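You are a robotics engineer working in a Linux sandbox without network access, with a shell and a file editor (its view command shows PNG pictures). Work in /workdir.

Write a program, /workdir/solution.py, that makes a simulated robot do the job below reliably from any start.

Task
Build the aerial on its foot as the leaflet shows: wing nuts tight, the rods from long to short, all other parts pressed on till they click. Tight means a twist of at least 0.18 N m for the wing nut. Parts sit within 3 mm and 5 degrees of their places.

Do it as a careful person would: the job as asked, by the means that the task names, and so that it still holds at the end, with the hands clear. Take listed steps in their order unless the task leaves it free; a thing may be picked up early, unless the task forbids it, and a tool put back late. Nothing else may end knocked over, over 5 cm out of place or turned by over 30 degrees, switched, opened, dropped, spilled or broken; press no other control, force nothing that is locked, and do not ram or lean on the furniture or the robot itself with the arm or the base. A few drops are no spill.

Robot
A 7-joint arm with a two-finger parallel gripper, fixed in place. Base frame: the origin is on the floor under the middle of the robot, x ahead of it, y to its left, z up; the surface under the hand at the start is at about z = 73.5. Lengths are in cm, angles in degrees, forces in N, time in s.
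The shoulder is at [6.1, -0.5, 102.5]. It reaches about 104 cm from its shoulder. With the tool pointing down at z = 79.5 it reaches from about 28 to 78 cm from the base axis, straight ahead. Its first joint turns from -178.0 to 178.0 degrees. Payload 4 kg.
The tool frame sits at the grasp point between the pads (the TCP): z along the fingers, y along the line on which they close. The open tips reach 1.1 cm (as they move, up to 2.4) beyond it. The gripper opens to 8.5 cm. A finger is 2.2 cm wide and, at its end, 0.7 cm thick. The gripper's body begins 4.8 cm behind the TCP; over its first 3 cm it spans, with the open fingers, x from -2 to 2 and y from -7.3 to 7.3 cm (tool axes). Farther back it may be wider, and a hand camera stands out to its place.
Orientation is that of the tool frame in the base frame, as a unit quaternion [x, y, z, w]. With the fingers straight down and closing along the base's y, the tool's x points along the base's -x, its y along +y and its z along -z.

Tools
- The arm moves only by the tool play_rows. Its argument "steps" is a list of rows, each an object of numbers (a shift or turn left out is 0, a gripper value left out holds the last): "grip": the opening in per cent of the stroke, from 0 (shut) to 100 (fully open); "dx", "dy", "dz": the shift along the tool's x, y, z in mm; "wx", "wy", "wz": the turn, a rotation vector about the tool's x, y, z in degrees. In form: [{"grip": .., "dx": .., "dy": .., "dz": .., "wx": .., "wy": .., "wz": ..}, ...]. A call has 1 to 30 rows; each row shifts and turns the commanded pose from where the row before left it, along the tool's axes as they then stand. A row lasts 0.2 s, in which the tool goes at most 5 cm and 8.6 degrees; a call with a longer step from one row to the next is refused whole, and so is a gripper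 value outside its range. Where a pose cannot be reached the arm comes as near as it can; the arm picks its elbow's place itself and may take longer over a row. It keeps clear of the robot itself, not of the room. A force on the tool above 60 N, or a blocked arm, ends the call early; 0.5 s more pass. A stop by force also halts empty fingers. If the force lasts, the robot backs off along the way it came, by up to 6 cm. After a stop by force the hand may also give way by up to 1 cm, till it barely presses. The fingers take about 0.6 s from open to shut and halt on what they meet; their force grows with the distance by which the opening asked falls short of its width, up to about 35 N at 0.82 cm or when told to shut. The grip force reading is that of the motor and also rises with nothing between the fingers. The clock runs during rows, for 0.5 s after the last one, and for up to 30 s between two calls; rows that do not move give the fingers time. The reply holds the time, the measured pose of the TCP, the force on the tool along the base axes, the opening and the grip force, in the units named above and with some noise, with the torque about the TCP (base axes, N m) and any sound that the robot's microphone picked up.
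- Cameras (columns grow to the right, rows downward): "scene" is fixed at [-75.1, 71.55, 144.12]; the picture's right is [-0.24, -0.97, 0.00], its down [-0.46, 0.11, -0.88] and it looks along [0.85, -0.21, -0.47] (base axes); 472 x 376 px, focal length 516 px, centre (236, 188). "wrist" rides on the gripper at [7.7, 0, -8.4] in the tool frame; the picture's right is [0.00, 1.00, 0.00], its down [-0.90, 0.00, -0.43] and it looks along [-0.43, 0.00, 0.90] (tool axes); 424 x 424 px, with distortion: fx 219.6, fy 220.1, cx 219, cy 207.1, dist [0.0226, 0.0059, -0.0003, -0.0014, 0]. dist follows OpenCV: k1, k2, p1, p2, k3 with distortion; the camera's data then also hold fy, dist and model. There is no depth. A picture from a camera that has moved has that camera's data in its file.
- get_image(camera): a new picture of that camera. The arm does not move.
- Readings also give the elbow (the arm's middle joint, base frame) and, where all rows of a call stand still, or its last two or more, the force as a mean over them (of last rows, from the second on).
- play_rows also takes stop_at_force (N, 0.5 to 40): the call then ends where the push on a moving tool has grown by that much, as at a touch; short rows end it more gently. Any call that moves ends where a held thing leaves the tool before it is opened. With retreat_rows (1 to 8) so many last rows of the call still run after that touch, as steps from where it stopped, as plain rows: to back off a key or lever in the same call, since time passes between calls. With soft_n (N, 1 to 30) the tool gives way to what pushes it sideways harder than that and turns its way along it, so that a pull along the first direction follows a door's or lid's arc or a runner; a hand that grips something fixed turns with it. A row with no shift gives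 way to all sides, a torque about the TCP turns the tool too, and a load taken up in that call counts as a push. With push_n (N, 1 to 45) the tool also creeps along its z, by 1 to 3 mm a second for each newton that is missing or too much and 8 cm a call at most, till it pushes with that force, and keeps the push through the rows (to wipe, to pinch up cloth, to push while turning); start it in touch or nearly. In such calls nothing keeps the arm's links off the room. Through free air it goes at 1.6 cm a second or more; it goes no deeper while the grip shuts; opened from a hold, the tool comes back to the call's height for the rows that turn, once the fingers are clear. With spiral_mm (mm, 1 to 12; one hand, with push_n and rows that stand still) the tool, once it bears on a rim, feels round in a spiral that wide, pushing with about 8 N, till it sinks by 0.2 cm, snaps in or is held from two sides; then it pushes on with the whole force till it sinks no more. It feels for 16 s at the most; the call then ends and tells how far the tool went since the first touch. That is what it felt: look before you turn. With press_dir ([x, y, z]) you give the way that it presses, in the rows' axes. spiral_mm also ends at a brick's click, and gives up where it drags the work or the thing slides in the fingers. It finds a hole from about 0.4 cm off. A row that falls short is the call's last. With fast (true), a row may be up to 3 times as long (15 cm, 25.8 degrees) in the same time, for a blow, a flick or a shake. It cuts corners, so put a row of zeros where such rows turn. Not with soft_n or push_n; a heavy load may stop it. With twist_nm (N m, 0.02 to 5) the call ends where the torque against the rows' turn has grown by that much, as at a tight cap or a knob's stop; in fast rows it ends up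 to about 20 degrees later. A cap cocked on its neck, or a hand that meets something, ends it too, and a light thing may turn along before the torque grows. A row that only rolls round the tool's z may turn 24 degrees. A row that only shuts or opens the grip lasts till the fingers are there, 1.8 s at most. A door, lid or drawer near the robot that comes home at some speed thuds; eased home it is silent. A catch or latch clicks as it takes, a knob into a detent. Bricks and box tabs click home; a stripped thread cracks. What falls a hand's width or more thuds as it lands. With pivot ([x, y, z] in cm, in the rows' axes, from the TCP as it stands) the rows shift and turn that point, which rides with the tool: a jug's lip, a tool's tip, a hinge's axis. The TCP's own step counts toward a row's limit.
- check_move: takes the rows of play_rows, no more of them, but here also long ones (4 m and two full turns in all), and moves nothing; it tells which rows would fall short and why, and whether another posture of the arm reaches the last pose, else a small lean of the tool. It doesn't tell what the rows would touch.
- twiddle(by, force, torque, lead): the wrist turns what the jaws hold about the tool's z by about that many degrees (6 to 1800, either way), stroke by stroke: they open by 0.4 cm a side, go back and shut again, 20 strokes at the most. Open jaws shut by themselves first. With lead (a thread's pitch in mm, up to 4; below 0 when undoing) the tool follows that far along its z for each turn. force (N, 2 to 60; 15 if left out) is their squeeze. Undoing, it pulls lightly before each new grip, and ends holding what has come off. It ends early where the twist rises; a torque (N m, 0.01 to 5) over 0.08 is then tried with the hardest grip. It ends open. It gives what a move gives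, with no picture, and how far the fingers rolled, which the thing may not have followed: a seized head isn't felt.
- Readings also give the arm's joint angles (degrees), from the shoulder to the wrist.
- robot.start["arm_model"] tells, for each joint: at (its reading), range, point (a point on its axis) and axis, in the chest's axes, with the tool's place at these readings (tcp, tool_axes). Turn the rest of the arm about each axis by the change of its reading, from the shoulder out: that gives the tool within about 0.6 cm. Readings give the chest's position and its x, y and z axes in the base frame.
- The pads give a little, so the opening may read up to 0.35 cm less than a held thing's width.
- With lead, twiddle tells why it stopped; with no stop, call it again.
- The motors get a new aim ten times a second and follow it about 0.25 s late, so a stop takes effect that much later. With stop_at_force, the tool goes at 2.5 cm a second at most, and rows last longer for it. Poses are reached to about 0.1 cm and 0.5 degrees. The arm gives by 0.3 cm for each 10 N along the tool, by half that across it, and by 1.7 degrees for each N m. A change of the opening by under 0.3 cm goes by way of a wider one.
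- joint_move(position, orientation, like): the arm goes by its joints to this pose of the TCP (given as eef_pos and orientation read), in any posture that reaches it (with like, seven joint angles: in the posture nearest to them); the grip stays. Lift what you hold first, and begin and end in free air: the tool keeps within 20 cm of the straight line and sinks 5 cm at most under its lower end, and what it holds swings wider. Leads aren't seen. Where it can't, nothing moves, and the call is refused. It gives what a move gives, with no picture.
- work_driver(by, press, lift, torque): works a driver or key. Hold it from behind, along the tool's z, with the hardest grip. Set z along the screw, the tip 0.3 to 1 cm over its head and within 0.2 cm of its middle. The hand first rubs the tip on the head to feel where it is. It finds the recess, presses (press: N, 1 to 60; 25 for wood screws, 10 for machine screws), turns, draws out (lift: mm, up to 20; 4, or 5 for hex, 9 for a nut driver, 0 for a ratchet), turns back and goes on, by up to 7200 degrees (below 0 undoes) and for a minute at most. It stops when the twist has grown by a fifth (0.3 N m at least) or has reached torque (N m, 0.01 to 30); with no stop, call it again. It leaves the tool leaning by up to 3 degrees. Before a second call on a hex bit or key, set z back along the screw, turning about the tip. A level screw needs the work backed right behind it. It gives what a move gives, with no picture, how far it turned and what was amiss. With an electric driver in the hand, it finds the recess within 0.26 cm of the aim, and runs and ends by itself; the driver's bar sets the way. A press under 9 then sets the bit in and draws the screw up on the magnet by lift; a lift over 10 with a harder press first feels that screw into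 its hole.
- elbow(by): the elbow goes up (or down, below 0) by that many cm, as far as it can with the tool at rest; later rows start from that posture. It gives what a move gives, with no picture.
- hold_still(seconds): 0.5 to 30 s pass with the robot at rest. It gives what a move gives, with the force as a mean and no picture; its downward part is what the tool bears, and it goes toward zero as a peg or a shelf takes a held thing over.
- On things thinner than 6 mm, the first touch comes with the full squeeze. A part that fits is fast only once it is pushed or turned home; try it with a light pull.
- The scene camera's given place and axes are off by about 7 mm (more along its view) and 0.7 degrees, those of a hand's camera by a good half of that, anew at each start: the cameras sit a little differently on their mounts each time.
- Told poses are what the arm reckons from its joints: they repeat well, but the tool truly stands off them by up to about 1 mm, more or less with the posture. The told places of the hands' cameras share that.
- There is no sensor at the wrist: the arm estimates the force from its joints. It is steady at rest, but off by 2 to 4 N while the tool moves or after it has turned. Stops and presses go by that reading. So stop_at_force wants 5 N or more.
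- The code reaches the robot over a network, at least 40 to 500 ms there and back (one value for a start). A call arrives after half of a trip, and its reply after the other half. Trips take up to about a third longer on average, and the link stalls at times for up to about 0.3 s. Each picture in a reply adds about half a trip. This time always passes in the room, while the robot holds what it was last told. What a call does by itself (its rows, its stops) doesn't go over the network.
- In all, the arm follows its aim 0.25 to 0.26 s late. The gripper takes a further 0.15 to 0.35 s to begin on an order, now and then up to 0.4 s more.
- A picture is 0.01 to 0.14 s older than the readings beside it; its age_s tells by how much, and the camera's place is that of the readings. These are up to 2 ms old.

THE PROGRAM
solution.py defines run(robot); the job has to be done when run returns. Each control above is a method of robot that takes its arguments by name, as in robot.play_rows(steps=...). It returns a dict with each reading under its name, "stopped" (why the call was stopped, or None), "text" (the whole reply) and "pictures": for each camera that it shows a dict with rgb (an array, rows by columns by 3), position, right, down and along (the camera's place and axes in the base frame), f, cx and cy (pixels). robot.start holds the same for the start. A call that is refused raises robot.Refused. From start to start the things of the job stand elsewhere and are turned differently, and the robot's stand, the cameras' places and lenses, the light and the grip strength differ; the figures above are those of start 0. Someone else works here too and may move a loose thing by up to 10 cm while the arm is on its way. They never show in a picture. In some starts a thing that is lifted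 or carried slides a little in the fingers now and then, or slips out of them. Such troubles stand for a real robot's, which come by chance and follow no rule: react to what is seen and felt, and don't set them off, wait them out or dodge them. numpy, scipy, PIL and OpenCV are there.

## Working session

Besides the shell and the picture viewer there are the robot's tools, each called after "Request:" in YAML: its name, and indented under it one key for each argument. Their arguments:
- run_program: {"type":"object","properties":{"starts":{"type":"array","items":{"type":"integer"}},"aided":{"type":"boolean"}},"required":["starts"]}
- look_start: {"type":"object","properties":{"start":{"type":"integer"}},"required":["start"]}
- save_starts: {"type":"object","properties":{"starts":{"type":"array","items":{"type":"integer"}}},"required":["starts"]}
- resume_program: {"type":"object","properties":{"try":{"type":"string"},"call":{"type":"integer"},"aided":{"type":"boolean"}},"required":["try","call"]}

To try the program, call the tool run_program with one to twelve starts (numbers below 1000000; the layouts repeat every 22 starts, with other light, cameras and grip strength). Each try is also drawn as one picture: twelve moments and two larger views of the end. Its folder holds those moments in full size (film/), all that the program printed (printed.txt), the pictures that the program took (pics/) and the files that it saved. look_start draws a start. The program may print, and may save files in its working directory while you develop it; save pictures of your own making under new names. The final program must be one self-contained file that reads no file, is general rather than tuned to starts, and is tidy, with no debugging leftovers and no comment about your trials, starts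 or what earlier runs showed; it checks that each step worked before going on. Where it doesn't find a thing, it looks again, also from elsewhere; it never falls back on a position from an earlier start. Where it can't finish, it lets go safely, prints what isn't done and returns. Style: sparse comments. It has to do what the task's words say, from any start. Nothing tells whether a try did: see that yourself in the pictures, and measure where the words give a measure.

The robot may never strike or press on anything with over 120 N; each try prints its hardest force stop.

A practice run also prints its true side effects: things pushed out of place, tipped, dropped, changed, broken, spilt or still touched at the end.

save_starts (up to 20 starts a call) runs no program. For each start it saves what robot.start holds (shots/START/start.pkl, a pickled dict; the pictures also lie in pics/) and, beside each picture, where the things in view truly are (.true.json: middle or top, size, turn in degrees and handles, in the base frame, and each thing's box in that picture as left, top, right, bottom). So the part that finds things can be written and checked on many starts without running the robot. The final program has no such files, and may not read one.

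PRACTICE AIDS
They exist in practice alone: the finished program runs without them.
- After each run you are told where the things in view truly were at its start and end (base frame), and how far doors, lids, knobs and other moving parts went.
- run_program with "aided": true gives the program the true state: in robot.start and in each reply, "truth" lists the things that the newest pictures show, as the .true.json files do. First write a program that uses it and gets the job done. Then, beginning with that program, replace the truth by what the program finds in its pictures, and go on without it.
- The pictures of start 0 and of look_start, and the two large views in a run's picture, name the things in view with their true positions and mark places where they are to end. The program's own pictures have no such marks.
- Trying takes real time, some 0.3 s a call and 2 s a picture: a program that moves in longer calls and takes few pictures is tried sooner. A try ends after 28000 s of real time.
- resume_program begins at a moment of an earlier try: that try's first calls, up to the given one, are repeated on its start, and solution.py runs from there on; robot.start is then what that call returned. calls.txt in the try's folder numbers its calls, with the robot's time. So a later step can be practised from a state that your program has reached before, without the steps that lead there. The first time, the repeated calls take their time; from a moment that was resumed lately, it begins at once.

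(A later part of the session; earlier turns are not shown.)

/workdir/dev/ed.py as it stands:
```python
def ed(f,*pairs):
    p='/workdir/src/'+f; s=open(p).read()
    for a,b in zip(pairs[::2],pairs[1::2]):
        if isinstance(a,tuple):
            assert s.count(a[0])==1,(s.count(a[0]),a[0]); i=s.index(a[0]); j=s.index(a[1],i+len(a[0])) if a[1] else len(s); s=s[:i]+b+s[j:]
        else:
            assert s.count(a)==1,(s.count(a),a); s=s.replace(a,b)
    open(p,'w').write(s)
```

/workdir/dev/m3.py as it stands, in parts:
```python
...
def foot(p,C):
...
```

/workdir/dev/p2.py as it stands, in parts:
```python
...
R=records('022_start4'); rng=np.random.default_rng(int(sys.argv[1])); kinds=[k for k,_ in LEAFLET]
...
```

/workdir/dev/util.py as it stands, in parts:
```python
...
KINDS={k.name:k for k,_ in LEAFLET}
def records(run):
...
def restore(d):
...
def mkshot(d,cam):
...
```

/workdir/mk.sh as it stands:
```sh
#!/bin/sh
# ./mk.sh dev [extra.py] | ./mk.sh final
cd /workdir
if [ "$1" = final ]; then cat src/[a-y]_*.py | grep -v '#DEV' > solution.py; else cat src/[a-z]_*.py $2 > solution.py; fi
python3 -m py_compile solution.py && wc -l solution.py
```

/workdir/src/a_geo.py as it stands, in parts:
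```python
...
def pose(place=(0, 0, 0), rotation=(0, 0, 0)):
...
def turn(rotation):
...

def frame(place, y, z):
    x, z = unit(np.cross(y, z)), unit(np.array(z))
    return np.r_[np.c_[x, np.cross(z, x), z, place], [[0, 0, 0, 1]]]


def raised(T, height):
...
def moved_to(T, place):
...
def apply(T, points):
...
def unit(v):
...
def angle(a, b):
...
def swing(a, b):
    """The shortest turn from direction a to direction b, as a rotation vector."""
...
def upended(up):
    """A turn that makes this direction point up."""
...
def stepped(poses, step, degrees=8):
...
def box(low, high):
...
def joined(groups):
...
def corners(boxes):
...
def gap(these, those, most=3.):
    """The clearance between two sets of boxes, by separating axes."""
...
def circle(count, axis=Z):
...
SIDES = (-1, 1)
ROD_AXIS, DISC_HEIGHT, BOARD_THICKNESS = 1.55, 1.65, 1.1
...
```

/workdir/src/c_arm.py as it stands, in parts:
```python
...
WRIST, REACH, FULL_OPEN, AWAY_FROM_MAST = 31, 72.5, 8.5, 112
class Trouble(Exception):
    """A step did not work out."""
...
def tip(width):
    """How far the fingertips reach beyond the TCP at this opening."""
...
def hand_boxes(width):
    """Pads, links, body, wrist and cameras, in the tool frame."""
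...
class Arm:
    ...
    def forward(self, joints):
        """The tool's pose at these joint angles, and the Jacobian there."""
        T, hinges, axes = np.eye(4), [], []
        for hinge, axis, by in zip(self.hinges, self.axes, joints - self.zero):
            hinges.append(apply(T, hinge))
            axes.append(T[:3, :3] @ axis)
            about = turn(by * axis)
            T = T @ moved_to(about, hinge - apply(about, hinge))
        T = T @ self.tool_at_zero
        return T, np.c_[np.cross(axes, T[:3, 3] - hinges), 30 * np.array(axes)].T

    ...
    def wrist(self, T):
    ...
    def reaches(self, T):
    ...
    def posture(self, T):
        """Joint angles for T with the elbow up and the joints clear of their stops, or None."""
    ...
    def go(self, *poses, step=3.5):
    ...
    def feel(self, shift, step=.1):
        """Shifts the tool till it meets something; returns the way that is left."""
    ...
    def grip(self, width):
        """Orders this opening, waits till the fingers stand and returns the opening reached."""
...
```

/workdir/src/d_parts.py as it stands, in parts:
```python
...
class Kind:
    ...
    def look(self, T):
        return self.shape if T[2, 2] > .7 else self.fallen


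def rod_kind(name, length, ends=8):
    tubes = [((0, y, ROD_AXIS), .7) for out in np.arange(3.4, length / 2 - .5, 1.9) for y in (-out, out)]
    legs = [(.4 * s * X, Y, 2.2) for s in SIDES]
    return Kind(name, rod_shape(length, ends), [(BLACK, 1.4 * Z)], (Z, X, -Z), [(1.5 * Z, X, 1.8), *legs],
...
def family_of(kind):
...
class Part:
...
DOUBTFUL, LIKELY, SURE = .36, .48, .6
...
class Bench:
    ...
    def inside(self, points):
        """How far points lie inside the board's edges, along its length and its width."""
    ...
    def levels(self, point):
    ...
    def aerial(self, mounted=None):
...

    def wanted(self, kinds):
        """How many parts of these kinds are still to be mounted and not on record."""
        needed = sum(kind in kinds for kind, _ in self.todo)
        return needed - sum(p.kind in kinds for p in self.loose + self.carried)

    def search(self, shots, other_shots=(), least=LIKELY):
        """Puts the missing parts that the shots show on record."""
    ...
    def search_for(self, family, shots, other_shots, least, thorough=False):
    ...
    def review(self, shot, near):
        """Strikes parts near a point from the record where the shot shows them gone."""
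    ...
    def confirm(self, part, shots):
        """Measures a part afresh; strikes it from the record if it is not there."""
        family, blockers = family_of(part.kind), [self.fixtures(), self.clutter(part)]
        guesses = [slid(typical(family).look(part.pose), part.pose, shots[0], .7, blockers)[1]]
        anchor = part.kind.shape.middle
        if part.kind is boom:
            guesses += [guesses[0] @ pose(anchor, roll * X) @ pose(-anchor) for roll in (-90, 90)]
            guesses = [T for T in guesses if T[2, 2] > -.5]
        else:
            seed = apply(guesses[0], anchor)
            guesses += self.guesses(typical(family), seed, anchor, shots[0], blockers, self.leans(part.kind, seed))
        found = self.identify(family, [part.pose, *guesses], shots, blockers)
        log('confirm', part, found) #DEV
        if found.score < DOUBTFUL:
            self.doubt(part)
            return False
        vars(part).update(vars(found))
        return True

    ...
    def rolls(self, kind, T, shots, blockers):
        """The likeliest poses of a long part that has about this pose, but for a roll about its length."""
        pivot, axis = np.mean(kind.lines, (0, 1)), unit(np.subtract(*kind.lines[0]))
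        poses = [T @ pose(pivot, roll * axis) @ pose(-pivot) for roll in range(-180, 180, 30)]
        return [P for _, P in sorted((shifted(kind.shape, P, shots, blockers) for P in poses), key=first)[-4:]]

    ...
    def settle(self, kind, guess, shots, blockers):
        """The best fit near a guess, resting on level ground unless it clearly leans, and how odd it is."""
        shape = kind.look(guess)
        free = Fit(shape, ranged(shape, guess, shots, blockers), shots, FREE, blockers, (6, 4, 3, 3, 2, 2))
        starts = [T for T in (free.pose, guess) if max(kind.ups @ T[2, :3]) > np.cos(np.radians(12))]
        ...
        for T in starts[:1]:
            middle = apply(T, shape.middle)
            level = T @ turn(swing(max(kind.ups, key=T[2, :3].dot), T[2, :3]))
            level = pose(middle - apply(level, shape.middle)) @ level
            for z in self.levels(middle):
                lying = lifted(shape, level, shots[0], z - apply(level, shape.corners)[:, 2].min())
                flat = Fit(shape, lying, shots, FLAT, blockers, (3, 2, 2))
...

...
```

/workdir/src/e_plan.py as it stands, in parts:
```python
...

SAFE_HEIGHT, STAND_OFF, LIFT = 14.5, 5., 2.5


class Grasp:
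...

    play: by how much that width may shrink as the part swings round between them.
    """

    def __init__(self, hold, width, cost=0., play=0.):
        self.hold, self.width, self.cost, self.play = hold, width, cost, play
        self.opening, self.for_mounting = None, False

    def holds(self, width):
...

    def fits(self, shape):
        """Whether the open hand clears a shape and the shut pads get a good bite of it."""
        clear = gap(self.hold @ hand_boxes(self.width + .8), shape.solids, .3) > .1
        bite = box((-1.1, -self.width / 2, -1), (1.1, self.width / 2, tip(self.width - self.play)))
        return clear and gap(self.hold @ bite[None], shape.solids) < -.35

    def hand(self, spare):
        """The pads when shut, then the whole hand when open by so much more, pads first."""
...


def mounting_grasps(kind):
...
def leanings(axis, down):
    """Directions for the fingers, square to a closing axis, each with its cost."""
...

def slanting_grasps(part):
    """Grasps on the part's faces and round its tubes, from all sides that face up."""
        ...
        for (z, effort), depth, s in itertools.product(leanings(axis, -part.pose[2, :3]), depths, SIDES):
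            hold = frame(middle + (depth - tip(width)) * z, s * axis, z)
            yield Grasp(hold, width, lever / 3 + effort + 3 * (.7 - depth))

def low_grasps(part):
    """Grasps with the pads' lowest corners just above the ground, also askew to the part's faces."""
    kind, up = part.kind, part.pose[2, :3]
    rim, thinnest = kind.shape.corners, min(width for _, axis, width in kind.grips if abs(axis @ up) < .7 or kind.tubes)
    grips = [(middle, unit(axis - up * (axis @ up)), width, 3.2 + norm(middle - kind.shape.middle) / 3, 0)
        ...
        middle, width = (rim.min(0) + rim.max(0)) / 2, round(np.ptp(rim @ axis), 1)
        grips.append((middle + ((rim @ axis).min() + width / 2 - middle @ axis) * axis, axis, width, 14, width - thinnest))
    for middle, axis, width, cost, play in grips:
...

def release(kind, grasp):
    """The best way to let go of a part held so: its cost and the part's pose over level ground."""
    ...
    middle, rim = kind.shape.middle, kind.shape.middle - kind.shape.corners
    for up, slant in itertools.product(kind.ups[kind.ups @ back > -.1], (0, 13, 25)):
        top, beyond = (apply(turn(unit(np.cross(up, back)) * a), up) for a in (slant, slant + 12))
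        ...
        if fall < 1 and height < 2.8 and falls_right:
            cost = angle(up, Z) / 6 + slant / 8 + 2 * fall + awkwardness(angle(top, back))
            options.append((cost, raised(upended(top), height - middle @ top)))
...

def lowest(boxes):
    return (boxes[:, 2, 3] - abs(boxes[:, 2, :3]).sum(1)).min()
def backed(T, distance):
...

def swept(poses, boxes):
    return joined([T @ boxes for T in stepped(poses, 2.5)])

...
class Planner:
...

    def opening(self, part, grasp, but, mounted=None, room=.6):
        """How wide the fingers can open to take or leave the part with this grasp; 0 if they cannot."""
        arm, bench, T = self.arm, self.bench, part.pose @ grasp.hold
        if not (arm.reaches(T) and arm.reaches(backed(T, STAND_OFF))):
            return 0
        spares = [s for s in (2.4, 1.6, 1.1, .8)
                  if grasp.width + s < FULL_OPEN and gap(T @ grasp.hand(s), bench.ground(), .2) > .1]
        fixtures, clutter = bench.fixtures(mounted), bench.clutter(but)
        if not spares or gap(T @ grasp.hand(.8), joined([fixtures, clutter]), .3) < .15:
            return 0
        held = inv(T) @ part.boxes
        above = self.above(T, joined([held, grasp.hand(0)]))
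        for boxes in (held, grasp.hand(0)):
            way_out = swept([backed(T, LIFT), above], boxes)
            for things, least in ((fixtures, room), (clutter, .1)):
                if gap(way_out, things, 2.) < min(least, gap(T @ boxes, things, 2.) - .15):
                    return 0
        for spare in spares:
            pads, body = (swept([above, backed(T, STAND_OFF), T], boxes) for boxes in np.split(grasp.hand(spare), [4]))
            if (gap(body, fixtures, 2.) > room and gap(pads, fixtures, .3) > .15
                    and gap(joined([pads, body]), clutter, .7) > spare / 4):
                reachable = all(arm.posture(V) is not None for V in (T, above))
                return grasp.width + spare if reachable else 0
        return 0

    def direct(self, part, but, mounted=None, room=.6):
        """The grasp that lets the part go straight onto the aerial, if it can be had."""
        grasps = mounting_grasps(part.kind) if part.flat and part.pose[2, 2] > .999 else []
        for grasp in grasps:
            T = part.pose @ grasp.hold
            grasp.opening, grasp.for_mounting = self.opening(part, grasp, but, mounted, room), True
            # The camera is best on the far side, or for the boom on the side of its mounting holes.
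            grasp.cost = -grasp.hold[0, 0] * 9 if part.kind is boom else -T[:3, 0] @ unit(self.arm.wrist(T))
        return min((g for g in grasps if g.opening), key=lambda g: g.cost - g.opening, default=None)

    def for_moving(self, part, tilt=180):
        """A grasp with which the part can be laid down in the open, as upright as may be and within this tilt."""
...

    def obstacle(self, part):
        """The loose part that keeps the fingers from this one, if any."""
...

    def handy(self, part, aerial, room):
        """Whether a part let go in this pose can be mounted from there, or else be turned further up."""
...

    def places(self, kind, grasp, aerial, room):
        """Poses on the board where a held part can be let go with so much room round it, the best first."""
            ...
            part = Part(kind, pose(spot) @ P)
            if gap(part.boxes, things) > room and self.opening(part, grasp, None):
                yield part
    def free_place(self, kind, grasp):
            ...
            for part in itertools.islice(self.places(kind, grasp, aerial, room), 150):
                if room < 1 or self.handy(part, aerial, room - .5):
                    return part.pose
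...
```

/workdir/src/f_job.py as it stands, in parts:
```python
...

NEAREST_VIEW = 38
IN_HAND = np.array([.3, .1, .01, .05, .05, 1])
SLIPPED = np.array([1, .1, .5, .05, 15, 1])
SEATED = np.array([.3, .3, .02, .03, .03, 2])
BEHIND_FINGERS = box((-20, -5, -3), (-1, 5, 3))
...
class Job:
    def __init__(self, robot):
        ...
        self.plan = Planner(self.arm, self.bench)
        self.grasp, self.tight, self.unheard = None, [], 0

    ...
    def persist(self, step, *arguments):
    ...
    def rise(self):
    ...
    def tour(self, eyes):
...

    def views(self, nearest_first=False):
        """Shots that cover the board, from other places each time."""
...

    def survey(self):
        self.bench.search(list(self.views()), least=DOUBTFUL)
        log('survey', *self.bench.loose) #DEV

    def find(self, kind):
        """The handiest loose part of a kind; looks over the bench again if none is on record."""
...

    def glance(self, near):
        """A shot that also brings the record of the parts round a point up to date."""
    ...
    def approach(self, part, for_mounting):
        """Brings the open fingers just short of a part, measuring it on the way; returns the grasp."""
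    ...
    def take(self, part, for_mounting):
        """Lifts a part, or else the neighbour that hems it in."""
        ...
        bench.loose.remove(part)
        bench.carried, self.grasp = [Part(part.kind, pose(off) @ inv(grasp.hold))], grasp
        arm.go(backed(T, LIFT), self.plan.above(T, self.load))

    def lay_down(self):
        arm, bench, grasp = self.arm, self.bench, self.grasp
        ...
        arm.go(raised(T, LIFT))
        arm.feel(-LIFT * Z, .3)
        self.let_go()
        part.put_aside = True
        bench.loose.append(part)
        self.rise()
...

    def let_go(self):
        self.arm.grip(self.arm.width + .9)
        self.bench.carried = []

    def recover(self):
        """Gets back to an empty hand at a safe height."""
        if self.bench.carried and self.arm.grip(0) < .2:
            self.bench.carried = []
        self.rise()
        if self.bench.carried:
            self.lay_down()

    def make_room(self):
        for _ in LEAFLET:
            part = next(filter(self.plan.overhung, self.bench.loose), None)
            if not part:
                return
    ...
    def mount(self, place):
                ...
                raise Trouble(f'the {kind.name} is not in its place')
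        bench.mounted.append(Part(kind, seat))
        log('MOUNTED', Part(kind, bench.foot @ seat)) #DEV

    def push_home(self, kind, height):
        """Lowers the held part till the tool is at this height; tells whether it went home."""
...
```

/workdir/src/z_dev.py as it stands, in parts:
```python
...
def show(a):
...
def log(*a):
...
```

```bash
cd /workdir && cat > /tmp/e.py <<'E'
exec(open('/workdir/dev/ed.py').read())
ed('d_parts.py',"""        return self.shape if T[2, 2] > .7 else self.fallen
""",'''        return self.shape if T[2, 2] > .7 else self.fallen

    def levelled(self, T):
        """T, turned about the part's middle into the nearest way to lie."""
        return T @ turn_about(self.shape.middle, swing(max(self.ups, key=T[2, :3].dot), T[2, :3]))
''',
"""            middle = apply(T, shape.middle)
            level = T @ turn(swing(max(kind.ups, key=T[2, :3].dot), T[2, :3]))
            level = pose(middle - apply(level, shape.middle)) @ level
            for z in self.levels(middle):
""","""            level = kind.levelled(T)
            for z in self.levels(apply(T, shape.middle)):
""",
"T @ pose(pivot, roll * axis) @ pose(-pivot)","T @ turn_about(pivot, roll * axis)",
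"guesses[0] @ pose(anchor, roll * X) @ pose(-anchor)","guesses[0] @ turn_about(anchor, roll * X)")
ed('a_geo.py',"def frame(place",'''def turn_about(point, rotation):
    return pose(point, rotation) @ pose(-point)


def frame(place''')
ed('c_arm.py',"""            about = turn(by * axis)
            T = T @ moved_to(about, hinge - apply(about, hinge))
""","""            T = T @ turn_about(hinge, by * axis)
""")
ed('e_plan.py',
"""    play: by how much that width may shrink as the part swings round between them.
""","""    play: by how much that width may shrink as the part swings round between them.
    way_out: the poses, from the tool's own, through which the part is drawn clear.
""",
"self.opening, self.for_mounting = None, False","self.opening, self.way_out, self.for_mounting = None, [pose(-LIFT * Z)], False",
("def slanting_grasps(part):","            hold = frame(middle + (depth"),'''def slanting_grasps(kind, up):
    """Grasps on a part's faces and round its tubes, from all sides that face up."""
    grips = [(*grip, (.6, .3, 0, -.3)) for grip in kind.grips]
    grips += [(np.array(middle), apply(turn(a * Y), X), width, (.6, .4, .22))
              for middle, width in kind.tubes for a in range(0, 180, 9)]
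    for middle, axis, width, depths in grips:
        lever = norm(middle - kind.shape.middle)
        for (z, effort), depth, s in itertools.product(leanings(axis, -up), depths, SIDES):
''',
"def low_grasps(part):","def low_grasps(kind, up):",
"    kind, up = part.kind, part.pose[2, :3]\n","",
"def release(kind, grasp):",'''@functools.lru_cache(4)
def moving_grasps(kind, up):
    """All grasps of a part that has this direction up, each with the height of its lowest point."""
    up = unit(np.array(up))
    grasps = itertools.chain(mounting_grasps(kind), slanting_grasps(kind, up), low_grasps(kind, up))
    return [(g, lowest(upended(up) @ g.hold @ g.hand(.8))) for g in grasps if g.hold[:3, 2] @ up < -.3]


@functools.lru_cache(20000)
def release(kind, grasp):''',
"""def swept(poses, boxes):
    return joined([T @ boxes for T in stepped(poses, 2.5)])""","""def swept(poses, boxes, step=2.5):
    return joined([T @ boxes for T in stepped(poses, step)])""",
("    def opening(self, part","    def direct("),'''    def opening(self, part, grasp, but, mounted=None, room=.6):
        """How wide the fingers can open to take or leave the part with this grasp; 0 if they cannot."""
        arm, bench, T = self.arm, self.bench, part.pose @ grasp.hold
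        if not (arm.reaches(T) and arm.reaches(backed(T, STAND_OFF))):
            return 0
        ground, fixtures, clutter = bench.ground(), bench.fixtures(mounted), bench.clutter(but)
        if gap(T @ grasp.hand(.8), joined([ground, fixtures, clutter]), .2) < .1:
            return 0
        above = self.above(T, joined([inv(T) @ part.boxes, grasp.hand(0)]))
        for spare in (2.4, 1.6, 1.1, .8):
            if grasp.width + spare < FULL_OPEN and gap(T @ grasp.hand(spare), ground, .2) > .1:
                pads, body = (swept([above, backed(T, STAND_OFF), T], b) for b in np.split(grasp.hand(spare), [4]))
                if (gap(body, fixtures, 2.) > room and gap(pads, fixtures, .3) > .15
                        and gap(joined([pads, body]), clutter, .7) > spare / 4):
                    return grasp.width + spare if all(arm.posture(V) is not None for V in (T, above)) else 0
        return 0

    def comes_clear(self, part, grasp, but, mounted=None, room=.6):
        """Whether part and hand get out and up without coming nearer to things than is safe, or than they are."""
        T = part.pose @ grasp.hold
        held, way = inv(T) @ part.boxes, [T @ step for step in grasp.way_out]
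        way.append(self.above(way[-1], joined([held, grasp.hand(0)])))
        for boxes, step in ((held, 1), (grasp.hand(0), 2.5)):
            for things, least in ((self.bench.fixtures(mounted), room), (self.bench.clutter(but), .1)):
                if gap(swept(way, boxes, step), things, 2.) < min(least, gap(T @ boxes, things, 2.) - .15):
                    return False
        return len(way) == 2 or all(self.arm.reaches(V) and self.arm.posture(V) is not None for V in way[1:])

''',
"""            grasp.opening, grasp.for_mounting = self.opening(part, grasp, but, mounted, room), True
""","""            grasp.opening, grasp.for_mounting = self.opening(part, grasp, but, mounted, room), True
""",
"""        return min((g for g in grasps if g.opening), key=lambda g: g.cost - g.opening, default=None)
""","""        grasps = [g for g in grasps if g.opening and self.comes_clear(part, g, but, mounted, room)]
        return min(grasps, key=lambda g: g.cost - g.opening, default=None)
""",
("    def for_moving(self","    def obstacle("),'''    def ways_out(self, T):
        """Ways to draw a part clear: back along the fingers, or else aside from under the aerial."""
        yield [pose(-LIFT * Z)]
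        for distance, way in itertools.product((4, 8), circle(8) @ self.bench.foot[:3, :3].T):
            yield [inv(T) @ pose(.6 * Z + share * distance * way) @ T for share in (.1, 1)]

    def for_moving(self, part, tilt=180, tries=None):
        """A grasp with which the part can be laid down in the open, as upright as may be and within this tilt."""
        kind, options = part.kind, []
        ground = self.bench.level - BOARD_THICKNESS * (self.bench.inside(corners(part.boxes)).min() < 2)
        for grasp, low in moving_grasps(kind, tuple(part.pose[2, :3].round(3))):
            T = part.pose @ grasp.hold
            if part.pose[2, 3] + low > ground + .1 and self.arm.reaches(T):
                cost, lying = release(kind, grasp)
                if lying is not None and angle(lying[2, :3], Z) <= tilt:
                    options.append((cost + grasp.cost - .3 * T[:3, 0] @ unit(self.arm.wrist(T)), grasp))
        grasps = (copy.copy(grasp) for _, grasp in sorted(options, key=first) if grasp.fits(kind.shape))
        for grasp in itertools.islice(grasps, tries):
            grasp.opening = self.opening(part, grasp, part)
            for grasp.way_out in self.ways_out(part.pose @ grasp.hold) if grasp.opening else ():
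                if self.comes_clear(part, grasp, part):
                    return grasp
        return None

''',
("    def handy(self","    def places("),'''    def landed(self, part):
        """The part as it comes to lie when it is let go just over the board."""
        T = part.kind.levelled(part.pose)
        return Part(part.kind, raised(T, self.bench.level - lowest(T @ part.kind.shape.solids)))

    def handy(self, part, aerial, room):
        """Whether a part can be mounted from where it lies, or else be turned further up."""
        tilt = angle(part.pose[2, :3], Z)
        return self.for_moving(part, tilt - 45, 8) if tilt > 45 else self.direct(part, None, aerial, room)

''',
"if gap(part.boxes, things) > room and self.opening(part, grasp, None):","if gap(part.boxes, things) > room and self.opening(part, grasp, None) and self.comes_clear(part, grasp, None):",
"self.handy(part, aerial, room - .5)","self.handy(self.landed(part), aerial, room - .5)")
ed('f_job.py',
"""        bench.carried, self.grasp = [Part(part.kind, pose(off) @ inv(grasp.hold))], grasp
        arm.go(backed(T, LIFT), self.plan.above(T, self.load))
""","""        bench.carried, self.grasp = [Part(part.kind, pose(off) @ inv(grasp.hold))], grasp
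        way, grasp.way_out = [T @ step for step in grasp.way_out], STRAIGHT_OUT
        arm.go(*way, self.plan.above(way[-1], self.load))
""",
"""        part.put_aside = True
""","""        part = self.plan.landed(part)
        part.put_aside = True
""",
"self.grasp, self.tight, self.unheard = None, [], 0","self.grasp, self.lost_at, self.tight, self.unheard = None, None, [], 0",
"""        if self.bench.carried and self.arm.grip(0) < .2:
            self.bench.carried = []
""","""        if self.bench.carried and self.arm.grip(0) < .2:
            self.bench.carried, self.lost_at = [], self.arm.pose[:3, 3]
""",
("    def views(self, nearest_first","    def survey("),'''    def views(self, spots, nearest_first=False):
        """Shots from over these spots, or as near to them as the arm allows, a little different each time."""
        arm, bench = self.arm, self.bench
        spots = spots + np.sin(2 * bench.surveys) * apply(bench.foot, (4, 2, 0)) - np.sin(2 * bench.surveys) * bench.foot[:3, 3]
        bench.surveys += 1
        arm.grip(FULL_OPEN)
        out = (spots - arm.shoulder) * (1, 1, 0)
        eyes = spots + np.maximum(NEAREST_VIEW - norm(out, axis=1), 0)[:, None] * unit(out)
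        eyes[:, 2] = bench.level + 30
        return self.tour(sorted(eyes, key=lambda eye: nearest_first * norm(eye - arm.pose[:3, 3])))

''',
"list(self.views()), least","list(self.views(apply(self.bench.board, OVER_BOARD))), least",
("    def find(self, kind):","    def glance("),'''    def look_round(self, place, kind):
        """Searches for a part near a place from four sides, in any pose."""
        shots = list(self.views(apply(moved_to(self.bench.foot, place), ROUND_PLACE)))
        self.bench.review(shots[-1], place)
        self.bench.search_for(family_of(kind), shots, (), DOUBTFUL, thorough=True)

    def look_everywhere(self, kind):
        bench, shots = self.bench, []
        bench.loose = [p for p in bench.loose if bench.wanted([p.kind]) >= 0]
        for shot in self.views(apply(bench.board, OVER_BOARD), True):
            bench.search([shot], shots)
            shots.append(shot)
            if bench.on_record(kind):
                return
        bench.search_for(family_of(kind), shots, (), DOUBTFUL, thorough=True)

    def find(self, kind):
        """The loose part of a kind to take next. One that has fallen goes first: it may be in the way."""
        bench = self.bench
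        if self.lost_at is not None and bench.wanted([kind]) > 0:
            self.look_round(self.lost_at, kind)
        if not bench.on_record(kind):
            self.look_everywhere(kind)
        if not bench.on_record(kind):
            raise Trouble(f'no {kind.name} is in sight')
        return min(bench.on_record(kind), key=lambda p: (p.flat, norm(p.middle - self.arm.shoulder)))

''',
"NEAREST_VIEW = 38\n","""NEAREST_VIEW = 38
OVER_BOARD = [(s * u, s * .45, 1) for s in SIDES for u in (-.9, -.3, .3, .9)]
ROUND_PLACE = (-11, -4, 0), (0, -12, 0), (11, -4, 0), (0, 5, 0)
""",
"spots = spots + np.sin(2 * bench.surveys) * apply(bench.foot, (4, 2, 0)) - np.sin(2 * bench.surveys) * bench.foot[:3, 3]","spots = spots + np.sin(2 * bench.surveys) * bench.foot[:3, :3] @ (4, 2, 0)",
"""        bench.mounted.append(Part(kind, seat))
""","""        bench.mounted.append(Part(kind, seat))
        if bench.wanted([kind]) < 1:
            self.lost_at = None
""")
ed('e_plan.py',"None, [pose(-LIFT * Z)], False","None, STRAIGHT_OUT, False","        yield [pose(-LIFT * Z)]\n","        yield STRAIGHT_OUT\n",
"SAFE_HEIGHT, STAND_OFF, LIFT = 14.5, 5., 2.5\n","SAFE_HEIGHT, STAND_OFF, LIFT = 14.5, 5., 2.5\nSTRAIGHT_OUT = [pose(-LIFT * Z)]\n")
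E
python3 /tmp/e.py; (timeout 280 python3 dev/p2.py 1 f '(short_rod,reflector,dipole)' > /tmp/a.txt 2>&1 & timeout 280 python3 dev/p2.py 1 f '(plate,nut,balun,cover,boom)' > /tmp/b.txt 2>&1; wait; cat /tmp/a.txt /tmp/b.txt | cut -c1-250)
```

```text
short [0. 0. 1.] 7s w1.8 10>10 t0,ok | ok | ok | ok
short [1. 0. 0.] 16s NOGRASP(-14,7) | w0.7 18>59 t13,ok | w0.7 18>59 t13,ok | NOGRASP(-18,-2)
short [-0. -0. -1.] 32s w1.8 40>40 t180,w0.7 9>56 t115,w0.7 18>59 t13,ok | w0.7 9>56 t115,w0.7 18>59 t13,ok | w0.7 9>56 t115,w0.7 18>59 t13,ok | w0.7 10>10 t180,w0.7 9>56 t115,w0.7 18>59 t13,ok
refle [0. 0. 1.] 0s ok | ok | ok | ok
refle [1. 0. 0.] 42s w0.7 18>59 t13,ok | w0.7 18>59 t13,ok | w0.7 13>56 t25,ok | w0.7 18>59 t13,ok
refle [-0. -0. -1.] 52s w0.7 9>56 t115,w0.7 18>59 t13,ok | w0.7 9>56 t115,w0.7 18>59 t13,ok | w0.7 46>33 t103,w0.7 18>59 t13,ok | w0.7 9>56 t115,w0.7 18>59 t13,ok
dipol [0. 0. 1.] 14s ok | w0.6 9>9 t0,ok | w3.6 20>20 t0,ok | ok
dipol [-0. -0. -1.] 41s w0.6 36>54 t90,w0.6 45>45 t0,ok | w0.6 36>54 t90,w0.6 45>45 t0,ok | w0.6 36>54 t90,w0.6 45>45 t0,ok | w0.6 36>54 t90,w0.6 45>45 t0,ok
dipol [1. 0. 0.] 41s w0.6 37>55 t0,ok | w0.6 33>52 t13,ok | w0.6 45>45 t0,ok | w0.6 33>52 t13,ok
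clamp [0. 0. 1.] 0s ok | ok | ok | ok
clamp [1. 0. 0.] 25s w7.0 0>65 t25,ok | w7.0 40>50 t0,ok | w7.0 20>45 t25,ok | w7.0 60>30 t0,ok
wing  [0. 0. 1.] 7s w1.4 20>20 t0,ok | ok | ok | w1.4 20>20 t0,ok
wing  [-0. -0. -1.] 28s w3.0 20>51 t109,w3.0 40>43 t13,ok | w3.0 20>51 t109,w3.0 60>36 t0,ok | w3.0 20>43 t117,w3.0 10>17 t96,w3.0 40>43 t13,ok | w3.0 20>51 t109,w3.0 40>43 t13,ok
wing  [ 0.2  1.  -0.1] 23s w3.0 50>46 t0,ok | w3.0 60>36 t0,ok | w3.0 20>20 t96,w3.0 40>43 t13,ok | w3.0 40>43 t13,ok
wing  [-0.2  1.  -0.1] 25s w1.7 10>10 t96,w3.0 30>53 t13,ok | w3.0 50>46 t0,ok | w1.7 6>6 t96,w3.0 50>46 t0,ok | w3.0 20>51 t25,ok
wing  [ 0.   0.9 -0.5] 25s w3.0 40>52 t25,ok | w2.8 20>6 t96,w3.0 60>36 t0,ok | w2.5 20>10 t96,w3.0 40>43 t13,ok | w3.0 40>52 t25,ok
balun [0. 0. 1.] 0s ok | ok | ok | ok
balun [1. 0. 0.] 18s w3.3 60>33 t0,ok | w2.0 10>10 t90,w2.9 30>47 t13,ok | NOGRASP(-13,-1) | w2.9 50>40 t0,ok
balun [0. 1. 0.] 28s w1.9 40>50 t0,ok | w1.9 20>57 t13,ok | w1.9 0>65 t25,ok | w2.4 60>33 t90,w2.9 30>60 t0,ok
balun [-0. -0. -1.] 36s w1.9 30>60 t90,w1.9 10>67 t13,ok | w1.9 40>50 t90,w1.9 20>57 t13,ok | w1.9 40>50 t90,w1.9 20>57 t13,ok | w2.9 30>47 t103,w2.9 20>57 t13,ok
cover [0. 0. 1.] 13s w3.6 30>30 t0,ok | ok | w3.6 10>10 t0,ok | w3.6 10>10 t0,ok
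cover [1. 0. 0.] 17s w4.6 20>57 t13,ok | w4.8 50>42 t0,ok | w4.6 20>45 t25,ok | NOGRASP(10,4)
cover [0. 1. 0.] 14s w3.5 70>35 t13,ok | w3.6 30>60 t0,ok | NOGRASP(-11,3) | NOGRASP(-9,-2)
```

```bash
cd /workdir && cat > /tmp/e.py <<'E'
exec(open('/workdir/dev/ed.py').read())
ed('e_plan.py',"width, 14, width","width, 20, width")
ed('d_parts.py',"    def wanted(self",'''    def on_record(self, kind):
        return [p for p in self.loose if p.kind is kind]

    def wanted(self''')
ed('f_job.py',"self.grasp, self.lost_at, self.tight","self.grasp, self.lost, self.tight",
"""        if bench.wanted([kind]) < 1:
            self.lost_at = None
""","",
("    def recover(self):","    def make_room"),'''    def recover(self):
        """Gets back to an empty hand at a safe height, and looks where a lost part has landed."""
        arm, bench = self.arm, self.bench
        if bench.carried and arm.grip(0) < .2:
            self.lost = Part(bench.carried.pop().kind, arm.pose)
            self.rise()
            self.look_round(self.lost)
        self.rise()
        if bench.carried:
            self.lay_down()

''',
("    def look_round(self","    def look_everywhere"),'''    def look_round(self, lost):
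        """Searches from four sides for a part, in any pose, near where it was lost."""
        shots = list(self.views(apply(moved_to(self.bench.foot, lost.middle), ROUND_PLACE)))
        self.bench.search_for(family_of(lost.kind), shots, (), DOUBTFUL, thorough=True)

''',
("        if self.lost_at is not None","        if not bench.on_record(kind):\n            raise"),'''        if not bench.on_record(kind):
            self.look_everywhere(kind)
        if not bench.on_record(kind) and self.lost and self.lost.kind is kind:
            self.look_round(self.lost)
''')
E
python3 /tmp/e.py; cat > /tmp/t.py <<'E'
exec(open('/workdir/dev/util.py').read())
k=short_rod
for g,low in moving_grasps(k,(0.,0.,-1.)):
    if g.width==2.2 and g.hold[1,1]>0 and g.hold[0,2]>.45 and g.hold[0,2]<.8:
        c,P=release(k,g); bite=box((-1.1,-g.width/2,-1),(1.1,g.width/2,tip(g.width)))
        print(round(angle(g.hold[:3,2],Z)),apply(g.hold,tip(2.2)*Z).round(2),'%.2f %.2f %.1f %.1f'%(gap(g.hold@hand_boxes(3.),k.shape.solids),gap(g.hold@bite[None],k.shape.solids),g.cost,c),P is not None and round(angle(P[2,:3],Z)))
E
python3 /tmp/t.py
```

```text
30 [-0.1   0.    0.52] 0.09 -0.30 1.7 19.0 103
30 [-0.25  0.    0.26] 0.28 -0.30 2.6 19.0 103
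30 [-0.4  0.   0. ] 0.40 -0.23 3.5 19.0 103
30 [-0.55  0.   -0.26] 0.40 0.07 4.4 19.0 103
40 [-0.01  0.    0.46] 0.09 -0.30 2.3 18.2 90
40 [-0.21  0.    0.23] 0.13 -0.30 3.2 17.8 90
40 [-0.4  0.   0. ] 0.40 -0.30 4.1 17.4 90
40 [-0.59  0.   -0.23] 0.40 0.00 5.0 17.4 90
50 [0.06 0.   0.39] 0.09 -0.35 3.2 16.6 90
50 [-0.17  0.    0.19] 0.09 -0.30 4.1 16.5 90
50 [-0.4  0.   0. ] 0.26 -0.30 5.0 16.5 90
50 [-0.63  0.   -0.19] 0.40 -0.05 5.9 16.5 90
30 [0.7  0.   0.52] 0.09 -0.30 1.7 19.7 115
30 [0.55 0.   0.26] 0.11 -0.30 2.6 19.4 103
30 [0.4 0.  0. ] 0.37 -0.30 3.5 19.0 103
30 [ 0.25  0.   -0.26] 0.40 -0.29 4.4 19.0 103
40 [0.79 0.   0.46] 0.09 -0.30 2.3 18.8 103
40 [0.59 0.   0.23] 0.09 -0.30 3.2 18.4 103
40 [0.4 0.  0. ] 0.21 -0.30 4.1 18.2 103
40 [ 0.21  0.   -0.23] 0.40 -0.30 5.0 18.2 103
50 [0.86 0.   0.39] 0.09 -0.35 3.2 18.1 103
50 [0.63 0.   0.19] 0.09 -0.30 4.1 17.6 103
50 [0.4 0.  0. ] 0.09 -0.30 5.0 17.3 90
50 [ 0.17  0.   -0.19] 0.26 -0.30 5.9 16.8 90
30 [0.55 0.   1.49] -0.46 -1.16 4.6 19.9 103
30 [-0.25  0.    1.49] -0.06 -0.83 12.6 19.0 103
40 [0.44 0.   1.33] -0.37 -1.16 5.2 18.6 103
40 [-0.36  0.    1.33] 0.09 -0.67 13.2 17.5 90
50 [0.31 0.   1.2 ] -0.26 -1.10 6.1 17.1 90
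50 [-0.49  0.    1.2 ] 0.09 -0.49 14.1 16.5 90
30 [1.35 0.   1.49] -0.19 -0.98 4.6 30.9 180
30 [0.55 0.   1.49] -0.46 -1.16 12.6 19.9 103
40 [1.24 0.   1.33] -0.31 -1.10 5.2 20.4 115
40 [0.44 0.   1.33] -0.37 -1.16 13.2 18.6 103
50 [1.11 0.   1.2 ] -0.42 -1.16 6.1 18.9 103
50 [0.31 0.   1.2 ] -0.26 -1.10 14.1 17.1 90
```

```bash
cd /workdir && cat > /tmp/e.py <<'E'
exec(open('/workdir/dev/ed.py').read())
ed('e_plan.py',"box((-1.1, -self.width / 2, -1), (1.1, self.width / 2, tip(self.width - self.play)))","box((-1.1, -self.width / 2 - 1, -1), (1.1, self.width / 2 + 1, tip(self.width - self.play)))")
E
python3 /tmp/e.py; cat > dev/g1.py <<'E'
exec(open('/workdir/dev/util.py').read())
for a in sys.argv[1:]:
    run,name,nth=a.split(':'); kind=[k for n,k in KINDS.items() if n.startswith(name)][0]; R=records(run)
    n=[int(l.split()[1][1:]) for l in open('/workdir/runs/%s/log.txt'%run) if 'cannot get at the '+name in l][int(nth)]
    cam,b=restore(R[n]); pl=Planner(Arm(FakeRobot),b); p=min(b.on_record(kind),key=lambda p:norm(p.middle-R[n]['tool'][:3,3])); b.confirm(p,[mkshot(d,cam) for d in R[n-1:n+1]])
    t=time.time(); g=pl.for_moving(p)
    print(a,show(p),apply(inv(b.foot),p.middle).round(1),'%.0fs'%(time.time()-t),g and ('w%.1f s%.0f'%(g.width,angle((p.pose@g.hold)[:3,2],-Z)),(inv(b.foot)[:3,:3]@(p.pose@g.hold)[:3,:3]@g.way_out[-1][:3,3]).round()),flush=True)
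E
(timeout 280 python3 dev/p2.py 1 f '(short_rod,boom)' > /tmp/a.txt 2>&1 & timeout 280 python3 dev/g1.py 027_start1:medium:0 027_start14:short:0 027_start2:short:0 027_start7:short:0 027_start7:balun:0 027_start14:cover:0 > /tmp/b.txt 2>&1; wait; cat /tmp/a.txt /tmp/b.txt | cut -c1-250)
```

```text
short [0. 0. 1.] 6s w1.8 10>10 t0,ok | ok | ok | ok
short [1. 0. 0.] 14s NOGRASP(-14,7) | w0.7 18>59 t13,ok | w0.7 18>59 t13,ok | NOGRASP(-18,-2)
short [-0. -0. -1.] 28s w2.2 40>50 t90,w0.7 18>59 t13,ok | w2.2 50>40 t90,w0.7 18>59 t13,ok | w2.2 30>47 t103,w0.7 18>59 t13,ok | w2.2 20>57 t103,w0.7 18>59 t13,ok
boom [0. 0. 1.] 0s ok | ok | ok | ok
boom [0. 1. 0.] 123s NOGRASP(29,10) | w1.5 0>0 t90,w1.5 0>0 t90,w1.5 0>0 t90,w1.5 0>0 t90, | w1.5 0>0 t90,w1.5 0>0 t90,w1.5 0>0 t90,w1.5 0>0 t90, | w1.5 0>0 t90,w1.5 0>0 t90,w1.5 0>0 t90,w1.5 0>0 t90,
027_start1:medium:0 <medium 0.61 (46.7,21.4) t180 e0.12,-0.18,-0.04 y-0 T180> [10.6 -5.4  0.6] 1s ('w0.7 s9', array([ 0., -4.,  1.]))
027_start14:short:0 <short  0.66 (56.8,20.3) t180 e0.11,0.04,-0.04 y-1 T180> [13.8 -4.1  0.7] 1s ('w0.7 s9', array([8., 0., 1.]))
027_start2:short:0 <short  0.63 (52.7,17.1) t180 e0.04,0.05,-0.02 y0 T180> [13.2 -4.8  0.7] 0s ('w0.7 s10', array([ 3., -3.,  1.]))
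027_start7:short:0 <short  0.59 (64.8,20.9) t180 e-0.05,-0.06,-0.05 y0 T180> [14.  -2.7  0.6] 0s ('w0.7 s10', array([ 8., -0.,  1.]))
027_start7:balun:0 <balun 0.65 (51.6,40.6) t90 e-0.03,-0.14,-0.08 y-2 T90> [-9.3  1.6  1.4] 1s None
027_start14:cover:0 <cover 0.76 (47.6,39.9) t155 e0.05,-0.04,0.01 y-1 T155> [-6.6  3.1  1.7] 1s None
```

```bash
cd /workdir && cat > /tmp/e.py <<'E'
exec(open('/workdir/dev/ed.py').read())
ed('e_plan.py',"(0, 13, 25)","(0, 13, 25, 34)")
ed('f_job.py',"""        arm.feel(-LIFT * Z, .3)
        self.let_go()
""","""        steep = abs(T[2, 1])  # with one finger under the part, go lower and open less
        arm.feel(-(LIFT + .35 * steep) * Z, .3)
        self.let_go(.9 - .55 * steep)
""","""    def let_go(self):
        self.arm.grip(self.arm.width + .9)""","""    def let_go(self, by=.9):
        self.arm.grip(self.arm.width + by)""")
E
python3 /tmp/e.py; timeout 280 python3 dev/p2.py 1 f '(boom,)'; python3 - <<'E'
import re
s=open('/workdir/src/e_plan.py').read()
r=s[s.index('def release('):s.index('def lowest(')].replace('def release','def mess').replace('angle(up, Z) / 6','abs(angle(up, Z)-(90 if kind is boom else 180)) / 3')
open('/workdir/ex/x9.py','w').write(r+'''
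_release,_handy=release,Planner.handy
def build(self):
    global release
    self.persist(self.get_bearings); self.persist(self.survey); b=self.bench
    for kind in (boom,reflector,dipole,cover):
        def spoil(): self.take(self.find(kind),False); self.lay_down()
        def right():
            for _ in range(4):
                p=self.find(kind); self.approach(p,True)
                if p.pose[2,2]>.99: log('UPRIGHT',p); self.rise(); return
                self.take(p,True); self.lay_down()
        try:
            release=functools.lru_cache(20000)(mess); Planner.handy=lambda s,p,a,r: s.for_moving(p,180,3)
            for _ in range(1 if kind is boom else 2): self.persist(spoil)
            release,Planner.handy=_release,_handy; log('SPOILED')
            self.persist(right)
        except Trouble: log('FAIL')
Job.build=build
''')
E
./mk.sh dev ex/x9.py
```

```text
boom [0. 0. 1.] 3s w1.5 0>0 t0,ok | ok | ok | ok
boom [0. 1. 0.] 16s w1.5 0>56 t34,ok | w1.5 30>30 t90,w1.5 0>56 t34,ok | w1.5 0>56 t34,ok | w1.5 0>56 t34,ok
boom [-0. -1. -0.] 15s w1.5 0>56 t34,ok | w1.5 0>56 t34,ok | w1.5 0>56 t34,ok | w1.5 0>56 t34,ok
2147 solution.py
```

Request:
run_program:
  starts: [18,15,12]
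  aided: true

```text
start 18: the program ran to its end; ended at 1138 s after 603 calls; force stops 0; side effects: none; picture: runs/028_start18/film.png
truly, at the start (base frame, cm): aerial foot middle [48.7, 3.0, 80.0], turned -90.0 degrees; boom saddle middle [46.2, 16.5, 75.3], turned -90.0 degrees; aerial boom middle [34.7, 3.1, 75.3], turned -90.0 degrees; clamp plate middle [46.2, -10.5, 75.0], turned -90.0 degrees; wing nut middle [63.2, 24.7, 75.5], turned 86.0 degrees; wing nut middle [58.5, -11.0, 75.5], turned -101.0 degrees; reflector rod middle [53.4, 42.5, 75.7], turned 97.0 degrees; dipole loop middle [48.7, 36.0, 75.8], turned -90.0 degrees; balun block middle [60.7, 9.4, 75.6], turned -61.0 degrees; dipole cover middle [60.6, 18.4, 75.3], turned -9.0 degrees; long director rod middle [45.7, -34.2, 75.7], turned -90.0 degrees; long director rod middle [63.3, -5.4, 75.7], turned -1.0 degrees; medium director rod middle [45.7, -19.8, 75.7], turned -90.0 degrees; medium director rod middle [48.3, -29.6, 75.7], turned -82.0 degrees; short director rod middle [48.0, -46.0, 74.6], turned -2.0 degrees; short director rod middle [54.8, -47.1, 74.6], turned -21.0 degrees
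truly, at the end (base frame, cm): aerial foot middle [48.7, 3.0, 80.0], turned -90.0 degrees; boom saddle middle [46.2, 16.5, 75.3], turned -90.0 degrees; aerial boom middle [37.6, 28.1, 75.3], turned 179.0 degrees; clamp plate middle [46.2, -10.5, 75.0], turned -90.0 degrees; wing nut middle [63.2, 24.7, 75.5], turned 86.0 degrees; wing nut middle [58.5, -11.0, 75.5], turned -101.0 degrees; reflector rod middle [41.5, 25.0, 75.7], turned 102.0 degrees; dipole loop middle [42.0, 35.0, 75.8], turned -72.0 degrees; balun block middle [60.7, 9.4, 75.6], turned -61.0 degrees; dipole cover middle [55.3, 31.9, 75.3], turned 2.0 degrees; long director rod middle [45.7, -34.2, 75.7], turned -90.0 degrees; long director rod middle [63.3, -5.4, 75.7], turned -1.0 degrees; medium director rod middle [45.7, -19.8, 75.7], turned -90.0 degrees; medium director rod middle [48.3, -29.6, 75.7], turned -82.0 degrees; short director rod middle [48.0, -46.0, 74.6], turned -2.0 degrees; short director rod middle [54.8, -47.1, 74.6], turned -21.0 degrees
Trouble: the boom is not where it was seen.
Trouble: no boom is in sight.
Trouble: no boom is in sight.
Trouble: no boom is in sight.
Trouble: no boom is in sight.
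Trouble: no boom is in sight.
Trouble: no boom is in sight.
Trouble: no boom is in sight.
Trouble: the reflector is not where it was seen.
Trouble: the reflector is not where it was seen.
Trouble: the reflector is not where it was seen.
Trouble: the reflector is not where it was seen.
Trouble: the reflector is not where it was seen.
Trouble: the reflector is not where it was seen.
Trouble: the reflector is not where it was seen.
Trouble: the reflector is not where it was seen.
Trouble: the reflector is not where it was seen.
Trouble: the fingers missed the cover.
Not mounted: saddle, boom, clamp plate, wing nut, wing nut, dipole, reflector, balun, cover, long rod, long rod, medium rod, medium rod, short rod, short rod.
Wing nuts tight: 0 of 2. Clicks missing: 0.

start 15: the program ran to its end; ended at 842 s after 397 calls; force stops 0; side effects: none; picture: runs/028_start15/film.png
truly, at the start (base frame, cm): aerial foot middle [53.5, 29.5, 80.0], turned -45.0 degrees; boom saddle middle [42.2, 37.3, 75.3], turned -45.0 degrees; aerial boom middle [43.5, 19.7, 75.3], turned -45.0 degrees; clamp plate middle [61.3, 18.2, 75.0], turned -45.0 degrees; wing nut middle [52.7, 44.9, 75.5], turned 42.0 degrees; wing nut middle [74.2, 21.8, 75.5], turned -62.0 degrees; reflector rod middle [27.3, 63.3, 75.7], turned 146.0 degrees; dipole loop middle [30.9, 56.9, 75.8], turned 131.0 degrees; balun block middle [56.8, 41.6, 75.6], turned -136.0 degrees; dipole cover middle [41.3, 49.4, 75.3], turned -140.0 degrees; long director rod middle [74.0, -7.1, 75.7], turned 15.0 degrees; long director rod middle [82.9, 19.6, 75.7], turned 138.0 degrees; medium director rod middle [67.5, 11.3, 75.7], turned -45.0 degrees; medium director rod middle [86.6, -6.5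, 74.6], turned 57.0 degrees; short director rod middle [92.2, 2.7, 74.6], turned 84.0 degrees; short director rod middle [72.6, 6.2, 75.7], turned -45.0 degrees
truly, at the end (base frame, cm): aerial foot middle [53.5, 29.5, 80.0], turned -45.0 degrees; boom saddle middle [42.2, 37.3, 75.3], turned -45.0 degrees; aerial boom middle [34.9, 30.4, 75.3], turned 90.0 degrees; clamp plate middle [61.3, 18.2, 75.0], turned -45.0 degrees; wing nut middle [52.7, 44.9, 75.5], turned 42.0 degrees; wing nut middle [74.2, 21.8, 75.5], turned -62.0 degrees; reflector rod middle [20.4, 41.6, 75.7], turned 138.0 degrees; dipole loop middle [33.5, 58.5, 75.8], turned 120.0 degrees; balun block middle [56.8, 41.6, 75.6], turned -136.0 degrees; dipole cover middle [29.4, 43.8, 75.3], turned -165.0 degrees; long director rod middle [74.0, -7.1, 75.7], turned 15.0 degrees; long director rod middle [82.9, 19.6, 75.7], turned 138.0 degrees; medium director rod middle [67.5, 11.3, 75.7], turned -45.0 degrees; medium director rod middle [86.6, -6.5, 74.6], turned 57.0 degrees; short director rod middle [92.2, 2.7, 74.6], turned 84.0 degrees; short director rod middle [72.6, 6.2, 75.7], turned -45.0 degrees
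Trouble: the boom is not where it was seen.
Trouble: the fingers missed the reflector.
Not mounted: saddle, boom, clamp plate, wing nut, wing nut, dipole, reflector, balun, cover, long rod, long rod, medium rod, medium rod, short rod, short rod.
Wing nuts tight: 0 of 2. Clicks missing: 0.

start 12: the program ran to its end; ended at 801 s after 395 calls; force stops 0; side effects: none; picture: runs/028_start12/film.png
truly, at the start (base frame, cm): aerial foot middle [53.5, 22.4, 80.0], turned -45.0 degrees; boom saddle middle [42.2, 30.2, 75.3], turned -45.0 degrees; aerial boom middle [43.6, 12.6, 75.3], turned -45.0 degrees; clamp plate middle [61.3, 11.1, 75.0], turned -45.0 degrees; wing nut middle [40.7, 6.0, 75.5], turned -63.0 degrees; wing nut middle [84.6, -11.6, 74.4], turned 12.0 degrees; reflector rod middle [23.9, 52.6, 75.7], turned -42.0 degrees; dipole loop middle [25.7, 43.0, 75.8], turned -51.0 degrees; balun block middle [16.2, 52.1, 74.5], turned 81.0 degrees; dipole cover middle [49.5, 44.0, 75.3], turned 160.0 degrees; long director rod middle [77.7, -6.0, 75.7], turned -45.0 degrees; long director rod middle [74.3, 5.9, 75.7], turned -45.0 degrees; medium director rod middle [67.5, 4.2, 75.7], turned -45.0 degrees; medium director rod middle [82.2, 14.1, 75.7], turned -137.0 degrees; short director rod middle [92.1, 1.3, 75.7], turned 24.0 degrees; short director rod middle [72.6, -0.9, 75.7], turned -45.0 degrees
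truly, at the end (base frame, cm): aerial foot middle [53.5, 22.4, 80.0], turned -45.0 degrees; boom saddle middle [42.2, 30.2, 75.3], turned -45.0 degrees; aerial boom middle [51.1, 4.4, 75.3], turned 135.0 degrees; clamp plate middle [61.3, 11.1, 75.0], turned -45.0 degrees; wing nut middle [40.7, 6.0, 75.5], turned -63.0 degrees; wing nut middle [84.6, -11.6, 74.4], turned 12.0 degrees; reflector rod middle [23.8, 31.0, 75.7], turned 121.0 degrees; dipole loop middle [35.2, 46.1, 75.8], turned 135.0 degrees; balun block middle [16.2, 52.1, 74.5], turned 81.0 degrees; dipole cover middle [20.3, 38.4, 75.3], turned 149.0 degrees; long director rod middle [77.7, -6.0, 75.7], turned -45.0 degrees; long director rod middle [74.3, 5.9, 75.7], turned -45.0 degrees; medium director rod middle [67.5, 4.2, 75.7], turned -45.0 degrees; medium director rod middle [82.2, 14.1, 75.7], turned -137.0 degrees; short director rod middle [92.1, 1.3, 75.7], turned 24.0 degrees; short director rod middle [72.6, -0.9, 75.7], turned -45.0 degrees
Trouble: the boom is not where it was seen.
Trouble: stopped in row 6: the held thing left the tool; the commanded pose is now the measured one.
Trouble: the held thing left the tool; the commanded pose is now the measured one.
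Not mounted: saddle, boom, clamp plate, wing nut, wing nut, dipole, reflector, balun, cover, long rod, long rod, medium rod, medium rod, short rod, short rod.
Wing nuts tight: 0 of 2. Clicks missing: 0.
```

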